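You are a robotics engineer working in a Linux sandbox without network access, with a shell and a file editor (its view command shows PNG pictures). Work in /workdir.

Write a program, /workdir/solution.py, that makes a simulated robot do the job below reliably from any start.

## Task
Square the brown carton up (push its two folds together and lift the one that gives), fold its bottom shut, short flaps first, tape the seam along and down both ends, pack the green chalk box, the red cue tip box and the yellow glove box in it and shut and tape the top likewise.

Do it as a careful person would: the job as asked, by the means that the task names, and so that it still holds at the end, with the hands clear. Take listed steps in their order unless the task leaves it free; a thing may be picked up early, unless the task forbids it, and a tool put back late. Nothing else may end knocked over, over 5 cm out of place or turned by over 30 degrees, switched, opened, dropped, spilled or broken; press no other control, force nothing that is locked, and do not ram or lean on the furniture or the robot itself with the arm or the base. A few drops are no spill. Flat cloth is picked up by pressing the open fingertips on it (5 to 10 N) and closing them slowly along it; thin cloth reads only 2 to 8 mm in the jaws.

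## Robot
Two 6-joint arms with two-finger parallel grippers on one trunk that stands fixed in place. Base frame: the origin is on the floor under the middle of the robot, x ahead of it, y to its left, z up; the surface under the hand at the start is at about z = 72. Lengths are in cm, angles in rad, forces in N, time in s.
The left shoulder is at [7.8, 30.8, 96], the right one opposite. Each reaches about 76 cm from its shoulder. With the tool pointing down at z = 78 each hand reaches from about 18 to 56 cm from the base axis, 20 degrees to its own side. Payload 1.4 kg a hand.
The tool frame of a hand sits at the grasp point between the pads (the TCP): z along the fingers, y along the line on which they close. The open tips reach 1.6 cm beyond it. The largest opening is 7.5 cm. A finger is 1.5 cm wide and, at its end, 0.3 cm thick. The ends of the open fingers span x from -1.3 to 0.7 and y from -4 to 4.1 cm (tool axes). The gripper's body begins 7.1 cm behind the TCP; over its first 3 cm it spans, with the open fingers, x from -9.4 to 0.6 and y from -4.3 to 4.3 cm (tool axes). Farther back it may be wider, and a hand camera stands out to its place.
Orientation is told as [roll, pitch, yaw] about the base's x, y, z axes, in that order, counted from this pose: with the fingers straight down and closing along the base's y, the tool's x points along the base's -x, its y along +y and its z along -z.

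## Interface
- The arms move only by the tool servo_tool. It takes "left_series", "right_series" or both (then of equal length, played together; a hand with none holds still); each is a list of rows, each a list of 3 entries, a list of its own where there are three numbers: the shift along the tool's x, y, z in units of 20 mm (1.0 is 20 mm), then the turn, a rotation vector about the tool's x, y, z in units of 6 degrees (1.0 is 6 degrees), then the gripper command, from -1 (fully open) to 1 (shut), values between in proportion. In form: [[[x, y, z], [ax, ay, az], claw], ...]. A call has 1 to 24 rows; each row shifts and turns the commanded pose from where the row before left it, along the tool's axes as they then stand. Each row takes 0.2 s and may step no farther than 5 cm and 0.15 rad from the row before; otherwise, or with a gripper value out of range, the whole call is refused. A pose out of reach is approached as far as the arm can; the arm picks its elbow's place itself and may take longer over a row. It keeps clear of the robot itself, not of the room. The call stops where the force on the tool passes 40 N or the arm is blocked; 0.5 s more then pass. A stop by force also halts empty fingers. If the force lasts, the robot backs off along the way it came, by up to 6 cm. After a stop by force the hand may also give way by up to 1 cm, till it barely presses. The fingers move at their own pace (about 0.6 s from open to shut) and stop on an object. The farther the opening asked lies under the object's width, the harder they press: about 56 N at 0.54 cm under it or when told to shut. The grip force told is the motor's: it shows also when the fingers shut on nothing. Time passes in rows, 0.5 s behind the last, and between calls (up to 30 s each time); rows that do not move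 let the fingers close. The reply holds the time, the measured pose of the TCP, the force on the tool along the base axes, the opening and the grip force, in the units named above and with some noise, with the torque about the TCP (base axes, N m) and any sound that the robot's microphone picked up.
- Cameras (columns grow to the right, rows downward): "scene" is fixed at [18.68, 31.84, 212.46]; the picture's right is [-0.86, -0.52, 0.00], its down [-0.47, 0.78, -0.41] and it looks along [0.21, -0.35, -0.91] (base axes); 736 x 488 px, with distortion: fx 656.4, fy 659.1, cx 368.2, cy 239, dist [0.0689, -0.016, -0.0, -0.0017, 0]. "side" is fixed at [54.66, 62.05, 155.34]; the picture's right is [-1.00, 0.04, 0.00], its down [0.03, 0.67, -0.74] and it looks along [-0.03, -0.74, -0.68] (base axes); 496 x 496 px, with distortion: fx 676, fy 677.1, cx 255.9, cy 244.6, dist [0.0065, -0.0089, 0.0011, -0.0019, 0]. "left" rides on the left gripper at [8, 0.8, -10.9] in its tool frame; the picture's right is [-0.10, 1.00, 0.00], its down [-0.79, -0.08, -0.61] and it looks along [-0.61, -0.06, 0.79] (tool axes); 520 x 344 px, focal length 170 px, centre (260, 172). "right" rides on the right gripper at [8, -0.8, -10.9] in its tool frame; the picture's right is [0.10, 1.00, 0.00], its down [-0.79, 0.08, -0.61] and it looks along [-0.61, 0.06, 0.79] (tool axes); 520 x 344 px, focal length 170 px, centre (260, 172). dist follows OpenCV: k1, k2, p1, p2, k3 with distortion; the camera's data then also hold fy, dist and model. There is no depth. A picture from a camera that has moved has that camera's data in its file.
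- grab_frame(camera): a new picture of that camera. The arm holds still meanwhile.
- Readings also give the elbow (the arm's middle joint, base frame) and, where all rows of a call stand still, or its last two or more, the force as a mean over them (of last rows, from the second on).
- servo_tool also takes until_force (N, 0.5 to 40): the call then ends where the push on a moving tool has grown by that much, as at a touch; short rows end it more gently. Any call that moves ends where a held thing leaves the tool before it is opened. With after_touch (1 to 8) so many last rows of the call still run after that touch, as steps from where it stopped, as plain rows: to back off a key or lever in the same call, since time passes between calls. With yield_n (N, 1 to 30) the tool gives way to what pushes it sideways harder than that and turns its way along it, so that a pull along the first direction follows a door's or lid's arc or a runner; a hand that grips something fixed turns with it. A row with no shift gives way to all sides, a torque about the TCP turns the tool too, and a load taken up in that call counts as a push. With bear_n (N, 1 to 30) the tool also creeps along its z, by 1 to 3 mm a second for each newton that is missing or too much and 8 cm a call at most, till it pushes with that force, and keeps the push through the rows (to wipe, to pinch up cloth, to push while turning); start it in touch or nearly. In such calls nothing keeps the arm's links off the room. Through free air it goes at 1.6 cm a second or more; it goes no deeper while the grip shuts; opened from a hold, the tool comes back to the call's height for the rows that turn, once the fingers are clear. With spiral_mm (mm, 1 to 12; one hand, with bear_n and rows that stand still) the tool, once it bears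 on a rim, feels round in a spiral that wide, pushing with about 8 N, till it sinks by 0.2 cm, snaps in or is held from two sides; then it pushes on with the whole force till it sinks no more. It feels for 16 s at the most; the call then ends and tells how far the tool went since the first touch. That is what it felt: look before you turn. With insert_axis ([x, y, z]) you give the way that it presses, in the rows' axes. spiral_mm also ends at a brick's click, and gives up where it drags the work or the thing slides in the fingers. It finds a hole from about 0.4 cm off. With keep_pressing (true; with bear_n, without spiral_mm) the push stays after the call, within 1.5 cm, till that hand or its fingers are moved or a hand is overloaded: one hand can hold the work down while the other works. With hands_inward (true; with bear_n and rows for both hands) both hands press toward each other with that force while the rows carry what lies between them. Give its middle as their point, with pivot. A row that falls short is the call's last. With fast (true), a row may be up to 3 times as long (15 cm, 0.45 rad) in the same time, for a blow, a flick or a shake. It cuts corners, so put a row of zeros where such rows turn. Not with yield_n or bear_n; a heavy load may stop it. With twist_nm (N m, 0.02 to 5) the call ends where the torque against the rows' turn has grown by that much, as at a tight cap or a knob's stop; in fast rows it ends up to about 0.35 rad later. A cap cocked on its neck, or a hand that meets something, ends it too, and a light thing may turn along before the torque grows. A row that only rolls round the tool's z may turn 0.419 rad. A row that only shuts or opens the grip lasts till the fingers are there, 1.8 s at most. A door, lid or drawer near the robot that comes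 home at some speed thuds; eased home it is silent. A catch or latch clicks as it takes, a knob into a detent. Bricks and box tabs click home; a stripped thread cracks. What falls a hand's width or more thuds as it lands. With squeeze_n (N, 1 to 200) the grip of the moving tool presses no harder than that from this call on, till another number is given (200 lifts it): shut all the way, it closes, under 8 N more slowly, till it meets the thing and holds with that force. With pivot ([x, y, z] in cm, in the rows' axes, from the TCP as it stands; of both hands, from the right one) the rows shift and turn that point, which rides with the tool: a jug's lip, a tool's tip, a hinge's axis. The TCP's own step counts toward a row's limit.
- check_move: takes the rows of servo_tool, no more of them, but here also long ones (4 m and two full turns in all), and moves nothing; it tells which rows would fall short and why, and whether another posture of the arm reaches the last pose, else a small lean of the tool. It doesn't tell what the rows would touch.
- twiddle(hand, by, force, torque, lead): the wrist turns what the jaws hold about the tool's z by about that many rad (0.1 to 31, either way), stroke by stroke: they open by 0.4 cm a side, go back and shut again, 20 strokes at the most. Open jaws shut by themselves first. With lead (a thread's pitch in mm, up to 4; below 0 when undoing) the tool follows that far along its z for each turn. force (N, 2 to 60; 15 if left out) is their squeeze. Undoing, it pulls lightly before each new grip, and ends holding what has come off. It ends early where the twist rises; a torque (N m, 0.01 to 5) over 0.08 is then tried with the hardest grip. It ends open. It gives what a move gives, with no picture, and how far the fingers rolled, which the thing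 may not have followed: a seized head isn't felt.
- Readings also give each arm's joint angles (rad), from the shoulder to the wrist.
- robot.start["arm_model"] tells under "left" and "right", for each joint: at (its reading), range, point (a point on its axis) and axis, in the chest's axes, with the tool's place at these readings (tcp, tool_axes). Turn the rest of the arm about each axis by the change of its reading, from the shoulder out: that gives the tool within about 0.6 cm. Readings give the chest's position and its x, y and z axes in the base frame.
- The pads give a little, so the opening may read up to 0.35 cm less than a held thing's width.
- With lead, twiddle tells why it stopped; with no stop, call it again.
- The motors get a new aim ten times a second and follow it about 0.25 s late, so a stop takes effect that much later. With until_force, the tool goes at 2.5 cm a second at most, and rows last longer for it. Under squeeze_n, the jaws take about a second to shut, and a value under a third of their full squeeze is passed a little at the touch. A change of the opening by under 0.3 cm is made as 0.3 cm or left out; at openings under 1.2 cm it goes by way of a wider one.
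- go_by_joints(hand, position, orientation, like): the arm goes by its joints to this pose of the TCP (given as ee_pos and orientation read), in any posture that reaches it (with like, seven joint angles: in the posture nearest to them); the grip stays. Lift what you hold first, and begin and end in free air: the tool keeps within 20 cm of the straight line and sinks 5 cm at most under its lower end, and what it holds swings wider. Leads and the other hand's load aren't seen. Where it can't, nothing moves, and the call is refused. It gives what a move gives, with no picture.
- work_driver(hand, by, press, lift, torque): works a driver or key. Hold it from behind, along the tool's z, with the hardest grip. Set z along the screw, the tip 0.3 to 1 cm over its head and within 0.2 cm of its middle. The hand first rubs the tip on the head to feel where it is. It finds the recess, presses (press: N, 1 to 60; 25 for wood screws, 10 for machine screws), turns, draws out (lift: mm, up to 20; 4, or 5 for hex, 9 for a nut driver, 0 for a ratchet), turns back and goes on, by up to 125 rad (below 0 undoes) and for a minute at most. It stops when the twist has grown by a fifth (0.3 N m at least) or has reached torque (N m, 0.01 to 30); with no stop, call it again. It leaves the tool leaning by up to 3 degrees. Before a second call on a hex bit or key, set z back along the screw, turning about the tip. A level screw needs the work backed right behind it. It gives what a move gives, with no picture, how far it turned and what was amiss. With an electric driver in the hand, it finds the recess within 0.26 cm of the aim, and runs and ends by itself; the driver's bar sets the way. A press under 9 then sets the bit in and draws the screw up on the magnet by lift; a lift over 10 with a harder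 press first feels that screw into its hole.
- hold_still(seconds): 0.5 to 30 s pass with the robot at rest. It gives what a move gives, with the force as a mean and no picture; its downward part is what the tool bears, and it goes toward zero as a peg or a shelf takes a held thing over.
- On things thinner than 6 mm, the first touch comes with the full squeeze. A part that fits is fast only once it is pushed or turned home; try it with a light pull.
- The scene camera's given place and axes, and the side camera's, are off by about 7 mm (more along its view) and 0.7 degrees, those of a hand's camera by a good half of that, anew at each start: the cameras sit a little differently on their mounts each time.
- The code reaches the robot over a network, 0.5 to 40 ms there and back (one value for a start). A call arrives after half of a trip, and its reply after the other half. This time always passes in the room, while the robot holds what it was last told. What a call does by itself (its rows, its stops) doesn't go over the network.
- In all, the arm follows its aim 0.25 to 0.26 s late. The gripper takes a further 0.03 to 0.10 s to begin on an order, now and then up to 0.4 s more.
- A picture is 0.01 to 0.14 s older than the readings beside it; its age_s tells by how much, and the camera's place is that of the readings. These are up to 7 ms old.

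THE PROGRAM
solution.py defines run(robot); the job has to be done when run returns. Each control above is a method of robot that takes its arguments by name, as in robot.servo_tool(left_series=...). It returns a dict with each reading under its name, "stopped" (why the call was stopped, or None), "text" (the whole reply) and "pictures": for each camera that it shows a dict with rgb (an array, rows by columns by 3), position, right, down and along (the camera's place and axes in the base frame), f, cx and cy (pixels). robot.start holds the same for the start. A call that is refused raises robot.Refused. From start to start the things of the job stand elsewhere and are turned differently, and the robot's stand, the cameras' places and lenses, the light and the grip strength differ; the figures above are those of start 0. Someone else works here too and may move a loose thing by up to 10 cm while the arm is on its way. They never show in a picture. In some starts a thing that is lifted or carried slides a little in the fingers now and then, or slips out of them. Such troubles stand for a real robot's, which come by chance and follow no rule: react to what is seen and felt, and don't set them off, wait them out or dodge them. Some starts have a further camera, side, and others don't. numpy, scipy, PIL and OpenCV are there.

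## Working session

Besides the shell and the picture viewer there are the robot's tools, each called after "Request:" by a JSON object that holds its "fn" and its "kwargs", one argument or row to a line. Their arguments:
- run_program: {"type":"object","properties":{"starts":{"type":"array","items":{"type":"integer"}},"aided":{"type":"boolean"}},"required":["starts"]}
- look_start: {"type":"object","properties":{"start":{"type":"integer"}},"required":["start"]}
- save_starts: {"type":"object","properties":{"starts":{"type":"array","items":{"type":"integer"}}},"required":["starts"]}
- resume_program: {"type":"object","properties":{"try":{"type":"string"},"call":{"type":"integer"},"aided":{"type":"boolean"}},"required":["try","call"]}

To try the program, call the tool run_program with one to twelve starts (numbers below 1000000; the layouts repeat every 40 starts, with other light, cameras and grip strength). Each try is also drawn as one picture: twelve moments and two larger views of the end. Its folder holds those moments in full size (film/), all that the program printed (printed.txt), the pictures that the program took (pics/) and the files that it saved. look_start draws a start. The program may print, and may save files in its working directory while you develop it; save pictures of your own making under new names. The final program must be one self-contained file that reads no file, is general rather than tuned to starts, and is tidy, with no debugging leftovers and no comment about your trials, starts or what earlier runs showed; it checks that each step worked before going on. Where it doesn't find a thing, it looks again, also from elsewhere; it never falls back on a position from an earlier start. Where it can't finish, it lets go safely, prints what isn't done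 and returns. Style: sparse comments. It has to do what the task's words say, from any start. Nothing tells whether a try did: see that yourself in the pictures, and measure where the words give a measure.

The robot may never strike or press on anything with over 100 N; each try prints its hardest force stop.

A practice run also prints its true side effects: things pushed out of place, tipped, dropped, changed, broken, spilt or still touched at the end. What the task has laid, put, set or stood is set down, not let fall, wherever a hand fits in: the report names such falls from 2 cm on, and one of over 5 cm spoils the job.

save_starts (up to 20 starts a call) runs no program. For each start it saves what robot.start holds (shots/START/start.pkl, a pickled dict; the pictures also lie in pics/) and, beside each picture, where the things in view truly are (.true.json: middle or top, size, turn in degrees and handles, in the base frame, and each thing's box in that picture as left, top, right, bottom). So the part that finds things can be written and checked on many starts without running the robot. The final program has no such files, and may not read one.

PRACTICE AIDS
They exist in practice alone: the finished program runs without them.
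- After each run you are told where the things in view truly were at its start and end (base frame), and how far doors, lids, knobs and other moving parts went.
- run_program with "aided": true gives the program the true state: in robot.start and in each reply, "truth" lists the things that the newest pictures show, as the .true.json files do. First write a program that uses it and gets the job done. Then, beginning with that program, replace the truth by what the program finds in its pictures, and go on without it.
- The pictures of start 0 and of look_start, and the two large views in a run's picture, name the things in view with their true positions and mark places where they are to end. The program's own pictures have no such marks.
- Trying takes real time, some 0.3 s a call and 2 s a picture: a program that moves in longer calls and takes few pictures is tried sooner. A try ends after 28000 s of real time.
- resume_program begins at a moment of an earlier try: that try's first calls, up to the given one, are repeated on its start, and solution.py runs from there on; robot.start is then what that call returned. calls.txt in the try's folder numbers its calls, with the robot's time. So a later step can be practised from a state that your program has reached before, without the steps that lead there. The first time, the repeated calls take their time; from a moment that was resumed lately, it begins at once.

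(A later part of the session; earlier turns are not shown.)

```bash
cd /workdir; cat /tmp/dry_all.txt | cut -c1-200 | tail -50; wc -l src/*.py; ls runs | tail -12
```

```text
0 ok t911 pics147 cpu64  
1 FAIL 7 packing the red box: the arms have no room for it t527 pics93 cpu34 erf:0.5 stand:1.0 shift:3.0 short:2.2 long:2.8 long:2.7 nudgi:2.9 takin:3.0 tapin:2.0 rolli:2.9 rolli:2.7 packig:1.9 slidir
2 ok t932 pics153 cpu37  
3 FAIL 5 turning it over: the arms have no room for it t541 pics99 cpu313 0 dragg:3.0 squar:0.6 overf:0.6 stand:0.2 shift:3.0 short:2.2 long:2.8 long:2.7 nudgi:2.1 takin:1.0 tapin:2.1 rolli:3.0 rolli:
4 ok t925 pics153 cpu50  
5 FAIL 6 packing the green box: the arms have no room for it t532 pics93 cpu472 agg:3.0 squar:0.9 overf:2.2 stand:1.5 short:3.0 long:2.6 long:2.7 nudgi:2.6 takin:3.0 tapin:-0.1 rolli:3.0 rolli:2.6 pac
6 ok t922 pics153 cpu185  
7 FAIL 5 turning it over: the arms have no room for it t503 pics93 cpu115 5 dragg:2.7 squar:1.4 overf:1.7 stand:0.7 shift:3.0 short:2.2 long:2.8 long:2.7 nudgi:3.0 takin:1.9 tapin:2.2 rolli:3.0 rolli:
8 ok t862 pics147 cpu125  
9 ok t996 pics165 cpu185  
10 ok t916 pics153 cpu66  
11 ok t955 pics153 cpu109  
12 ok t953 pics165 cpu167  
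13 ok t995 pics177 cpu115  
14 ok t1189 pics243 cpu179  {'hauling rguard': -0.6}
15 ok t1024 pics183 cpu159  
16 ok t942 pics159 cpu88  
17 ok t860 pics141 cpu98  
18 ok t934 pics153 cpu59  
19 ok t866 pics147 cpu111  
20 ok t927 pics165 cpu47  
21 ok t974 pics159 cpu144  
22 ok t1037 pics177 cpu79  
23 ok t893 pics153 cpu83  
24 ok t893 pics147 cpu46  
25 ok t937 pics159 cpu42  
26 ok t886 pics153 cpu69 rolli:-1.0 
27 ok t940 pics153 cpu93  
28 ok t1015 pics177 cpu88  
29 ok t937 pics153 cpu46  
30 ok t1078 pics201 cpu81  
31 ok t882 pics153 cpu51  
32 ok t889 pics147 cpu32  
33 FAIL 5 turning it over: the arms have no room for it t493 pics87 cpu39 slidir:3.0 dragg:3.0 squar:1.0 overf:3.0 stand:1.4 short:2.2 long:2.8 long:2.7 nudgi:2.0 takin:2.2 tapin:2.2 rolli:3.0 rolli:-
34 FAIL 5 turning it over: the arms have no room for it t563 pics105 cpu77 0 dragg:3.0 squar:0.6 overf:0.6 stand:0.6 shift:3.0 short:3.0 long:2.5 long:2.7 nudgi:3.0 takin:2.8 tapin:1.7 rolli:3.0 rolli
35 ok t1010 pics183 cpu41  
36 ok t996 pics177 cpu60 rolli:-0.6 
37 ok t873 pics141 cpu39  
38 ok t945 pics153 cpu125  
39 ok t903 pics159 cpu50  
   344 src/a_geo.py
   271 src/b_arm.py
   131 src/c_see.py
   181 src/d_fit.py
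   192 src/e_things.py
   681 src/f_steps.py
   188 src/g_bench.py
   501 src/h_job.py
  2489 total
103_start92
104_start89
105_start100
105_start101
105_start84
105_start88
105_start93
105_start94
105_start95
105_start96
105_start98
105_start99
```

```bash
cd /workdir; cat src/h_job.py
```

```text
# ---------------------------------------------------------------- the job

def cheapest(poses, cost, check, tries=25, enough=.9):
    """The cheapest pose for which check gives room enough; each that fails makes those like it dearer."""
    scaled, dear, best = poses * np.resize([1, 1, .2], poses.shape[1]), cost.copy(), (-np.inf, None)
    for _ in range(tries):
        i = dear.argmin()
        if dear[i] > 1e5:
            break
        spare = check(poses[i])
        best = max(best, (5 * min(spare, enough) - cost[i] / 10, poses[i]), key=lambda entry: entry[0])
        if spare >= enough:
            break
        dear += min(2 + 3 * (enough - spare), 10) * np.exp(-((scaled - scaled[i]) ** 2).sum(1) / 18)
        dear[i] = np.inf
    if best[1] is None:
        raise Trouble('there is no room on the table')
    return best[1]


def least(plans, enough=0):
    """The least room in a row of plans; those after one that has too little are not made."""
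    spare = 3
    for plan in plans:
        spare = min(spare, plan().room)
        if spare < enough:
            break
    return spare


def reach(poses):
    return np.min([norm(poses[..., :2] - BASE[h][:2], axis=-1) for h in HANDS], 0)


def unless(allowed):
    return np.where(allowed, 0, 1e6)


class Job:
    def __init__(self, robot):
        self.arms = Arms(robot)
        self.bench = Bench(self.arms)
        self.work = self.home = None

    # ------------------------------------------------------------ doing a step

    def get_ready(self, plan, thing):
        arms, bench, hands = self.arms, self.bench, list(plan.ready)
        hulls = {h: hull(chain(h, joints(h, way.p, way.R)[0]), way.opening or 0, arms.load[h].balls) for h, way in plan.ready.items()}
        hands.sort(key=lambda h: -apart(hulls[h], arms.hull(OTHER[h])))
        first, sweep = hands[0], np.vstack([plan.sweep, hulls[hands[0]]])
        if apart(sweep, arms.hull(OTHER[first])) < 4.5:
            bench.watch(OTHER[first], thing, sweep)
        bench.go(first, plan.ready[first])
        if hands[1:] and bench.go(hands[1], plan.ready[hands[1]]):
            arms.travel(first, plan.ready[first], bench.blocks())

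    def perform(self, thing, planner):
        """Plan a step, go to its start, make sure that the thing still lies there, and act."""
        off = np.inf
        for _ in range(4):
            plan = planner()
            if plan.room < -1.2:
                raise Trouble('the arms have no room for it')
            self.get_ready(plan, thing)
            if off > 2:
                off = self.bench.glance(thing)
                if off is None:
                    before = thing.but([])
                    self.bench.look(thing)
                    off = max(before.gap(thing.x), 1)
                if off > .6:
                    continue
            return plan.act(self.arms)
        raise Trouble(f'the {thing.name} does not stay in place')

    def step(self, thing, planner, doubt=1.5):
        """Do a step on a thing and look at what has come of it."""
        expected = self.perform(thing, planner)
        if expected is not None:
            thing.x = expected.x
        self.bench.look(thing, doubt)

    def recover(self, thing):
        """Let go, put back what is still held, and look for what has slipped out."""
        arms, bench, things = self.arms, self.bench, [thing]
        arms.wait(1)
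        for h, load in arms.load.items():
            if load.thing and arms.width(h) < .8:
                load.thing.x, arms.load[h] = load.thing.carried(load.origin, *arms.pose(h)), EMPTY
                things += [load.thing] * (load.thing is not thing)
        arms.let_go()
        for h in filter(arms.carrying, HANDS):
            bench.set_down(h)
        for thing in things:
            bench.look(thing, 3)

    def until(self, done, act, thing, tries=3):
        """Act till it is done, recovering from trouble."""
        why = 'it does not get there'
        for _ in range(tries):
            if done():
                return
            try:
                act()
            except Trouble as trouble:
                why = str(trouble)
                print('Trouble:', why)
                self.recover(thing())
        if not done():
            raise Trouble(why)

    def tip(self, planner):
        """Tip the carton by a quarter turn, and see how far it has gone over."""
        bench, carton = self.bench, self.bench.carton
        further = [carton.tipped().tipped()] if isinstance(carton, Standing) else []
        try:
            tipped = self.perform(carton, lambda: planner(carton, bench.blocks(carton)))
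        except Trouble:
            self.arms.let_go()
            bench.identify(carton, carton.tipped(), *further)
            raise
        bench.identify(tipped, carton, *further)

    def standing_up(self, carton, blocks):
        return standing_up(carton, self.work, blocks, self.bench.safe)

    # ------------------------------------------------------------ choosing places

    def grid(self, back, along, turns):
        """Poses given by their distances from the table's edges."""
        back, along, turns = combinations(back, along, turns)
        return np.c_[(self.bench.corner + np.c_[back, along] @ self.bench.inward)[:, :2], turns]

    def loose_boxes(self):
        return [box for box in self.bench.boxes if not box.floor]

    def crowding(self, points):
        """The cost of the boxes that would have to give way to the points."""
        deep = np.array([np.maximum(1.2 - distance(points, box.blocks()).min(-1), 0) for box in self.loose_boxes()])
        return (12 * (deep > .4) + 3 * deep).sum(0)

    def blocking(self, zone):
        return [box for box in self.loose_boxes() if distance(zone, box.blocks()).min() < .8]

    def slides(self, box, blocks):
        """Places to which a box can slide without meeting anything."""
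        poses = self.grid(np.arange(4, 48, 2), np.arange(4, 70, 2), [box.x[2]])
        poses = poses[(box.gap(poses) > 1.5) & (box.gap(poses) < 36) & (self.bench.inside(box.outline(poses)).min((1, 2)) > 1)]
        return poses[box.meeting(box.toward(poses, 10), blocks[1:], .4) < .15]

    def lifts(self, box, blocks):
        """Free places to which a box could be lifted."""
        poses = self.grid(np.arange(4, 38, 2.5), np.arange(4, 100, 2.5), box.x[2] + vec(1, 45, 90, -45))
        poses = poses[(reach(poses) < 54) & (reach(box.x) < 60) & (self.bench.inside(box.outline(poses)).min((1, 2)) > .5)]
        return poses[distance(box.outline(poses), blocks[1:]).min(1) > 1]

    def parking(self, box, zone, blocks):
        """A place for a box that is clear of the zone and within reach, or None."""
        def clear(points):
            return distance((points - (poses * [1, 1, 0] + TABLE * Z)[:, None]) @ spin(2, poses[:, 2] * DEG), box.parts()).min(1)

        def check(x):
            return (sliding if x[2] == box.x[2] else lifting)(box, x, blocks).room

        poses = np.vstack([self.slides(box, blocks), self.lifts(box, blocks)])
        poses = poses[(clear(zone) > 1.6) & (reach(poses) < 70)]
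        if len(poses):
            cost = (norm(poses[:, :2] - box.x[:2], axis=1) / 3 + 6 * (poses[:, 2] != box.x[2]) + np.maximum(reach(poses) - 48, 0) / 3
                    + np.maximum(30 - poses[:, 0], 0) + np.maximum(24 - norm(poses[:, :2] - self.home.x[:2] - [8, 0], axis=1), 0)
                    + np.maximum(3 - clear(zone), 0) + 4 * np.maximum(3 - clear(Standing(np.zeros(8)).outline(self.work)), 0))
            goal = cheapest(poses, cost, check, 10)
            return goal if check(goal) > 0 else None

    def clearing(self, zone):
        """The moves that take the boxes out of the zone, or None."""
        for order in itertools.permutations(self.blocking(zone)):
            moves = []
            for i, box in enumerate(order):
                goal = self.parking(box, zone, self.bench.blocks(*order[:i + 1]) + [
                    grown(b, .6) for other, x in moves for b in other.but(x).blocks()])
                if goal is None:
                    break
                moves.append((box, goal))
            else:
                return moves

    def squaring_zone(self, x):
        """Points that the flat carton passes on its way to x, and where the left fingers need room there."""
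        carton = self.bench.carton
        fingers = vec([-13.5, 0, 1], [-15, -2, 1], [-15, 2, 1], [-17, -1, 1], [-13.5, -4, 1], [-13.5, 4, 1], [1, -15, 1])
        return np.concatenate([carton.outline(carton.x[:3] + u * (x - carton.x[:3])) for u in (.33, .66, 1)]
                              + [place(x * [1, 1, 0] + TABLE * Z, spin(2, x[..., 2] * DEG), fingers)], -2)

    def room_to_square(self, carton, blocks):
        return least([lambda: overfolding(shoved(carton).but(30, 3), blocks), lambda: squaring(carton, blocks),
                      lambda: self.standing_up(shoved(carton).but(88, 3), blocks)], -1)

    def squaring_place(self):
        bench, carton, boxes = self.bench, self.bench.carton, self.loose_boxes()
        dx, dy, turned = combinations(np.arange(-14, 17, 2), np.arange(-16, 19, 2), np.arange(-18, 73, 6))
        poses = carton.x[:3] + np.c_[dx, dy, turned]
        at, e = poses * [1, 1, 0] + TABLE * Z, heading(poses[:, 2])
        feet = np.stack([at - 14 * e, at + 29 * e, at - 12 * np.cross(Z, e)], 1)
        clear_of_plate = np.min([(at + along * e - aside * np.cross(Z, e))[:, 0] for along, aside in ((25.5, 12.6), (0, 28))], 0) > 15.5
        poses = poses[clear_of_plate & (feet[:, 1, 0] > 18.5) & (bench.inside(feet).min((1, 2)) > 1) & (abs(poses[:, 2] + 120) < 26)]
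        zone, others = self.squaring_zone(poses), bench.blocks(carton, *boxes)[1:]
        behind = poses * [1, 1, 0] + (TABLE + 1) * Z + 32 * heading(poses[:, 2])
        gap, now = carton.gap(poses), intrusion(self.squaring_zone(carton.x[:3]), others)
        cost = (gap / 3 + 3 * (gap > 0) + self.crowding(zone) + np.maximum(abs(poses[:, 2] + 122) - 9, 0) / 3
                + np.maximum(bench.inside(poses * [1, 1, 0])[:, 0] - 20, 0) + np.maximum(5 - distance(behind, others), 0)
                + np.maximum(3 - distance(carton.outline(poses), others).min(1), 0) + unless(intrusion(zone, others) < 1.2 * now + .1))

        def check(x):
            zone = self.squaring_zone(x)
            blocks = bench.blocks(carton, *self.blocking(zone))
            spare = self.room_to_square(carton.but(x), blocks)
            if spare > 0 and carton.gap(x):
                spare = min(spare, dragging(carton, x, blocks).room)
            return min(spare, -1) if spare > 0 and self.clearing(zone) is None else spare

        return cheapest(poses, cost, check, 40)

    def way_to(self, x):
        """Points that the standing carton passes on its way to x."""
        now = self.bench.carton.x
        carton = Standing([*now[:2], x[2] + wrap(now[2] - x[2], 180), 0, 0, 0, 0, 0])
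        return np.vstack([carton.outline(pose) for pose in carton.toward(x, 4)])

    def room_to_close(self, carton, gone, enough=0):
        """The least room in folding and taping the carton where it stands, once these other things are gone."""
        bench, gun, plain = self.bench, self.bench.gun, carton.but([0, 0, 0, 0, 0], 3)
        shorts, longs = plain.but([92, 92], 4), plain.but([92, 92, 50, 50], 4)
        blocks, bare = bench.blocks(bench.carton, *gone), bench.blocks(bench.carton, gun, *gone)
        return least([lambda: taping(longs, bare), lambda: folding_shorts(plain, blocks),
                      lambda: folding_long(shorts, 2, blocks), lambda: folding_long(shorts.but(50, 6), 3, blocks),
                      lambda: taking(gun.but(self.gun_place(longs, bare)), bare + longs.blocks())]
                     + [lambda: rolling(plain, blocks), lambda: rolling(plain.tipped(), blocks)] * (not carton.upright), enough)

    def working_place(self):
        """Where the carton can be shut and taped either way up; the arms do it best on a line across the table."""
        bench, carton = self.bench, Standing(np.zeros(8))
        poses = self.grid(np.arange(10, 29, 1.5), np.arange(14, 46, 1.5), np.arange(130, 156, 2.5))
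        far, left, feet = poses[:, :2] @ heading(-45)[:2], poses[:, :2] @ heading(45)[:2], carton.outline(poses)
        cost = (abs(left - np.interp(far, [24, 30, 36, 42], [31, 29, 24.5, 18.5])) / 1.5 + abs(far - 34.5) / 2
                + abs(poses[:, 2] - np.interp(far, [24, 33, 38, 42], [147, 140, 140, 145])) / 3 + self.crowding(feet)
                + 2 * np.maximum(4 - distance(feet, bench.gun.blocks()).min(1), 0) + unless(bench.safe(feet) > 1))

        def check(x):
            spare = min(self.room_to_close(Standing([*x, 0, 0, 0, 0, 0], upright), bench.boxes, -2)
                        for upright in {bench.carton.upright, True})
            return -1 if spare > 0 and self.work is not None and self.clearing(self.way_to(x)) is None else spare

        return cheapest(poses, cost, check, 20, 1)

    def gun_place(self, carton, blocks):
        """The nearest place from which the gun can be picked up and where it is out of the carton's way."""
        bench, gun = self.bench, self.bench.gun
        dx, dy, turned = combinations(np.arange(-4, 25, 2), np.arange(-16, 21, 2), np.arange(-90, 11, 10))
        poses = gun.x + np.c_[dx, dy, turned]
        grasp = poses[:, 0] + (spin(2, poses[:, 2] * DEG) @ HOLD[0])[:, 0]
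        poses = poses[(grasp > 20) & (grasp < 36) & (abs(poses[:, 2] + 85) < 45)]
        gap = distance(gun.outline(poses), carton.blocks()[:4]).min(1)
        cost = (gun.gap(poses) / 2 + 2 * np.maximum(6 - gap, 0)
                + unless((gap > 1) & (gun.meeting(gun.toward(poses, 3), blocks[1:], 1.5) < .3) & (bench.safe(gun.outline(poses)) > 0)))
        return cheapest(poses, cost, lambda x: taking(gun.but(x), blocks + carton.blocks()).room, 80, 1.3)

    # ------------------------------------------------------------ the steps

    def slide(self, box, goal):
        before, goal = box.but([]), box.x + (goal - box.x) * min(1, 18 / norm(goal[:2] - box.x[:2]))
        self.step(box, lambda: sliding(box, goal, self.bench.blocks(box)), 2)
        if norm(box.at - before.at) < norm(goal[:2] - before.x[:2]) / 3:
            box.pressure = 10

    def clear(self, zone):
        """Take the boxes out of the zone, as far as there are places for them."""
        moves = []

        def done():
            moves[:] = self.clearing(zone) or []
            return not moves

        def act():
            box, goal = moves[0]
            if goal[2] == box.x[2]:
                return self.slide(box, goal)
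            self.bench.set_down(*self.perform(box, lambda: lifting(box, goal, self.bench.blocks(box))))
            self.bench.look(box)

        self.until(done, act, lambda: moves[0][0], 6)

    def square(self):
        bench, carton, tried = self.bench, self.bench.carton, []

        def planner():
            if carton.x[3] > 14:
                return overfolding(carton, bench.blocks(carton))
            return squaring(carton, bench.blocks(carton), (0, .1, -.1)[len(tried) % 3], 35 if len(tried) > 1 else 32)

        def act():
            if carton.x[3] > 14:
                cramped = planner().room < -.5
            else:
                cramped = self.room_to_square(carton, bench.blocks(carton)) < (.8 if len(tried) > 2 else .3)
            if cramped:
                goal = self.squaring_place()
                self.clear(self.squaring_zone(goal))
                if carton.gap(goal) > 2:
                    return self.step(carton, lambda: dragging(carton, goal, bench.blocks(carton)))
            try:
                self.step(carton, planner)
            finally:
                tried.append(carton.x[3])

        self.until(lambda: carton.x[3] > 76, act, lambda: carton, 20)

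    def drag(self, goal):
        bench = self.bench
        self.step(bench.carton, lambda: shifting(bench.carton, goal, bench.blocks(bench.carton), bench.safe))

    def shift(self, spare=.6):
        """Drag the standing carton toward the working place till it stands well."""
        bench = self.bench

        def act():
            self.clear(self.way_to(self.work))
            self.drag(self.work)

        with suppress(Trouble):
            self.until(lambda: self.workable(bench.carton, spare), act, lambda: bench.carton, 3)

    def workable(self, carton, spare):
        bench = self.bench
        if abs(carton.x[3]) > 10 or bench.safe(carton.outline()) < -1:
            return False
        return carton.gap(self.work) < 2 or self.room_to_close(carton, [], spare) > spare

    def stand_up(self):
        bench = self.bench
        if self.clearing(self.way_to(self.work)) is None:
            self.work = self.working_place()
        self.clear(self.way_to(self.work))

        def act():
            self.square()
            self.tip(self.standing_up)

        self.until(lambda: isinstance(bench.carton, Standing), act, lambda: bench.carton)
        self.shift()

    def move_gun(self, goal, good, tries=7):
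        gun = self.bench.gun

        def act():
            pose = goal()
            self.step(gun, lambda: better(way(gun, pose, self.bench.blocks(gun)) for way in (nudging, hauling)), 2)

        self.until(good, act, lambda: gun, tries)

    def fold(self):
        bench, carton, tried = self.bench, self.bench.carton, []
        if carton.upright:
            self.work = self.working_place()

        def act():
            k = 2 if carton.x[6] < 36 else 3
            if carton.x[6:].min() < 25:
                self.shift(.3)
            if carton.x[4:6].min() > 85:
                return self.step(carton, lambda: folding_long(carton, k, bench.blocks(carton)))
            tried.append(True)
            if len(tried) % 2 == 0 and carton.x[6:].max() < 8:
                self.step(carton, lambda: spreading(carton, bench.blocks(carton)))
            self.step(carton, lambda: folding_shorts(carton, bench.blocks(carton)))

        self.until(lambda: carton.x[4:6].min() > 85 and carton.x[6:].min() > 36, act, lambda: carton, 9)

    def tape(self):
        bench, gun, carton = self.bench, self.bench.gun, self.bench.carton

        def goal():
            return self.gun_place(carton, bench.blocks(gun, carton))

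        def act():
            bench.look(gun)
            self.move_gun(goal, lambda: taking(gun, bench.blocks(gun)).room > .4 or gun.gap(goal()) < 1.5)
            self.perform(gun, lambda: taking(gun, bench.blocks(gun)))
            self.perform(carton, lambda: taping(carton, bench.blocks(carton)))
            bench.set_down('right')

        for _ in range(2):
            self.until(lambda: carton.taped, act, lambda: carton, 4)
            bench.look(carton)
            seam, ends = np.split(bench.tape_seen(carton), [4])
            if seam.min() > 0 and ends.min() > -.5:
                return
            carton.x[6:] = 50
        carton.x[6:] = 90
        if (seam > 0).sum() < 3:
            raise Trouble('no tape is to be seen on the seam')

    def turn_over(self):
        bench = self.bench
        self.until(lambda: bench.carton.upright, lambda: self.tip(rolling), lambda: bench.carton, 6)

    def packing_places(self, box):
        """Where the carton and a box have to be for one hand to take the box and lower it in, or else to get nearer to that."""
        bench, carton, most = self.bench, self.bench.carton, 52 if SLOTS[box.paint][0] else 46
        blocks = bench.blocks(carton, box)
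        stands = np.vstack([carton.x[:3], self.grid((12, 15), np.arange(16, 70, 3), [carton.x[2]])])
        stands = stands[carton.meeting(carton.toward(stands, 6), bench.blocks(carton)[1:] + [UNDER_PLATE]) < .15]
        spots = self.slides(box, blocks)
        spots = np.vstack([box.x, spots[box.gap(spots) < 18]])
        i, j = combinations(range(len(stands)), range(len(spots)))
        paths = np.linspace(box.at + Z, spots * [1, 1, 0] + (TABLE + 1) * Z, 8, axis=1)
        clear = np.array([distance(paths, carton.but(x).blocks()[:4]) for x in stands])
        far, barred = [], []
        for h in HANDS:
            stand, spot, out = ((x - BASE[h]) * [1, 1, 0] for x in (stands[i], spots[j], box.x))
            far.append(np.maximum(norm(stand, axis=1) - most + 2, 0) + np.maximum(norm(spot, axis=1) - most, 0) * np.where(j, 1.5, 1))
            barred.append(5 * max(norm(out) - 74, 0) + (norm(out) > 64) * np.maximum(19 - abs(np.cross(stand, unit(out))[:, 2]), 0) * 2)
        cost = (6 * (i > 0) + carton.gap(stands)[i] / 4 + 4 * (j > 0) + box.gap(spots)[j] / 6 + np.min(far, 0) + np.min(barred, 0)
                + (j > 0) * (unless(clear.min(2).ravel() > 4.5) + np.maximum(9 - clear[..., -1].ravel(), 0)))

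        def check(x):
            there = carton.but(x[:3])
            spare = packing(there, box.but(x[3:]), blocks).room
            return min(max(spare, -.5), 2 * sliding(box, x[3:], blocks + there.blocks()).room - 1) if box.gap(x[3:]) else spare

        found = cheapest(np.c_[stands[i], spots[j]], cost, check, 40, .6)
        return found[:3], found[3:]

    def lower_in(self, box, h, ways):
        arms = self.arms
        self.bench.go(h, ways[0])
        arms.move(step=1.2, **{h: ways[1:-1]})
        arms.move(step=.7, **{h: ways[-1]})
        if arms.width(h) < 2.3 or (arms.pose(h)[0] - ways[-1].p)[2] > 2:
            raise Trouble(f'the {box.name} has not gone in')
        box.floor, arms.load[h] = SLOTS[box.paint][1], EMPTY
        arms.grip(h, arms.width(h) + .9)
        arms.move(step=1.5, **{h: ways[-2::-1]})

    def pack(self, box):
        bench = self.bench

        def planner():
            return packing(bench.carton, box, bench.blocks(bench.carton, box))

        def act():
            if planner().room < .3:
                stand, spot = self.packing_places(box)
                if bench.carton.gap(stand) > 1.5:
                    return self.drag(stand)
                if box.gap(spot) > 1:
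                    return self.slide(box, spot)
            self.lower_in(box, *self.perform(box, planner))

        bench.look(box)
        self.until(lambda: box.floor, act, lambda: bench.carton if box.floor else box, 12)

    def put_gun_back(self):
        """Under the plate it can hardly be turned, so it is lined up in front of that first; the roll's rim has to stay clear."""
        gun, home = self.bench.gun, self.home
        goal = min(vec(max(home.x[0], 15.4), *home.x[1:]), vec(home.x[0], min(home.x[1], -42.5), home.x[2]), key=home.gap)
        before = vec(max(goal[0], 20), *goal[1:])
        self.bench.look(gun)
        with suppress(Trouble):
            self.move_gun(lambda: goal if gun.gap(before) < 3.5 or gun.x[0] < 18 else before, lambda: gun.near(home.x, 3.3, 15), 5)
        self.move_gun(lambda: goal, lambda: gun.near(home.x, 4.2, 22), 6)

    def begin(self):
        self.bench.survey()
        self.home, self.work = self.bench.gun.but([]), self.working_place()

    def rest(self):
        for h in HANDS:
            self.bench.go(h, TOUR[h][-1])

    def steps(self):
        return [('finding the things', self.begin), ('squaring the carton up', self.square), ('standing it up', self.stand_up),
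                ('folding its bottom shut', self.fold), ('taping its bottom', self.tape), ('turning it over', self.turn_over),
                *((f'packing the {box.name}', lambda box=box: self.pack(box)) for box in self.bench.boxes),
                ('folding its top shut', self.fold), ('taping its top', self.tape),
                ('putting the tape gun back', self.put_gun_back), ('drawing the hands back', self.rest)]


def run(robot):
    job = Job(robot)
    steps = job.steps()
    for i, (name, step) in enumerate(steps):
        try:
            step()
        except Trouble as trouble:
            print(f'Stopped while {name}: {trouble}. Not done:', '; '.join(name for name, _ in steps[i:]))
            job.arms.let_go()
            return
    print('The carton is packed and taped.')
```

```bash
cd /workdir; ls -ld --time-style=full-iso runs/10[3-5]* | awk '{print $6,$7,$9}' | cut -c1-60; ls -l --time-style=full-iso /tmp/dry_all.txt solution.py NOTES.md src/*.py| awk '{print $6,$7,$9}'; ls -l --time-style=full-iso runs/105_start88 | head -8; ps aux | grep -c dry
```

```text
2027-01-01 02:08:03.638531050 runs/103_start80
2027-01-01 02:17:12.598557294 runs/103_start81
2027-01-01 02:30:32.182595519 runs/103_start82
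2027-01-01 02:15:49.630553327 runs/103_start83
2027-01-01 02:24:17.090577587 runs/103_start89
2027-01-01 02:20:16.134566068 runs/103_start90
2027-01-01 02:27:35.078587052 runs/103_start91
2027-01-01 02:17:49.678559066 runs/103_start92
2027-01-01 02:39:33.854621414 runs/104_start89
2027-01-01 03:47:36.830816606 runs/105_start100
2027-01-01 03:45:35.826810821 runs/105_start101
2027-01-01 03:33:48.574777010 runs/105_start84
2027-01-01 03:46:11.638812533 runs/105_start88
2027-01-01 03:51:41.454828301 runs/105_start93
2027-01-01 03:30:57.424058813 runs/105_start94
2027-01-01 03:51:36.458828062 runs/105_start95
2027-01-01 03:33:23.582775816 runs/105_start96
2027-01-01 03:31:41.558770938 runs/105_start98
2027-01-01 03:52:16.490829976 runs/105_start99
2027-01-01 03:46:59.570814825 /tmp/dry_all.txt
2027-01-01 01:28:47.648443362 NOTES.md
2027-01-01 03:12:24.414715619 solution.py
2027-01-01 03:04:05.687304721 src/a_geo.py
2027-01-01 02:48:44.994384144 src/b_arm.py
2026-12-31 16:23:56.943887489 src/c_see.py
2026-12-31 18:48:27.368332729 src/d_fit.py
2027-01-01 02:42:44.255140242 src/e_things.py
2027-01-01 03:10:55.925527163 src/f_steps.py
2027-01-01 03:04:05.687885002 src/g_bench.py
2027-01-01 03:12:03.935518686 src/h_job.py
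total 699856
-rw-r--r-- 1 agent agent    16460 1970-01-01 00:00:00.000000000 +0000 calls.txt
-rw-r--r-- 1 agent agent  2900678 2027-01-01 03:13:30.722718789 +0000 ck0000.pkl
-rw-r--r-- 1 agent agent  2904695 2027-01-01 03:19:44.221738975 +0000 ck0056.pkl
-rw-r--r-- 1 agent agent 17650755 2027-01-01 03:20:42.418739427 +0000 ck0072.pkl
-rw-r--r-- 1 agent agent 17650767 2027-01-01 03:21:18.210741138 +0000 ck0086.pkl
-rw-r--r-- 1 agent agent 17650802 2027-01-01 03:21:42.962742321 +0000 ck0100.pkl
-rw-r--r-- 1 agent agent 17650801 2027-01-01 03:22:16.946743946 +0000 ck0116.pkl
1
```

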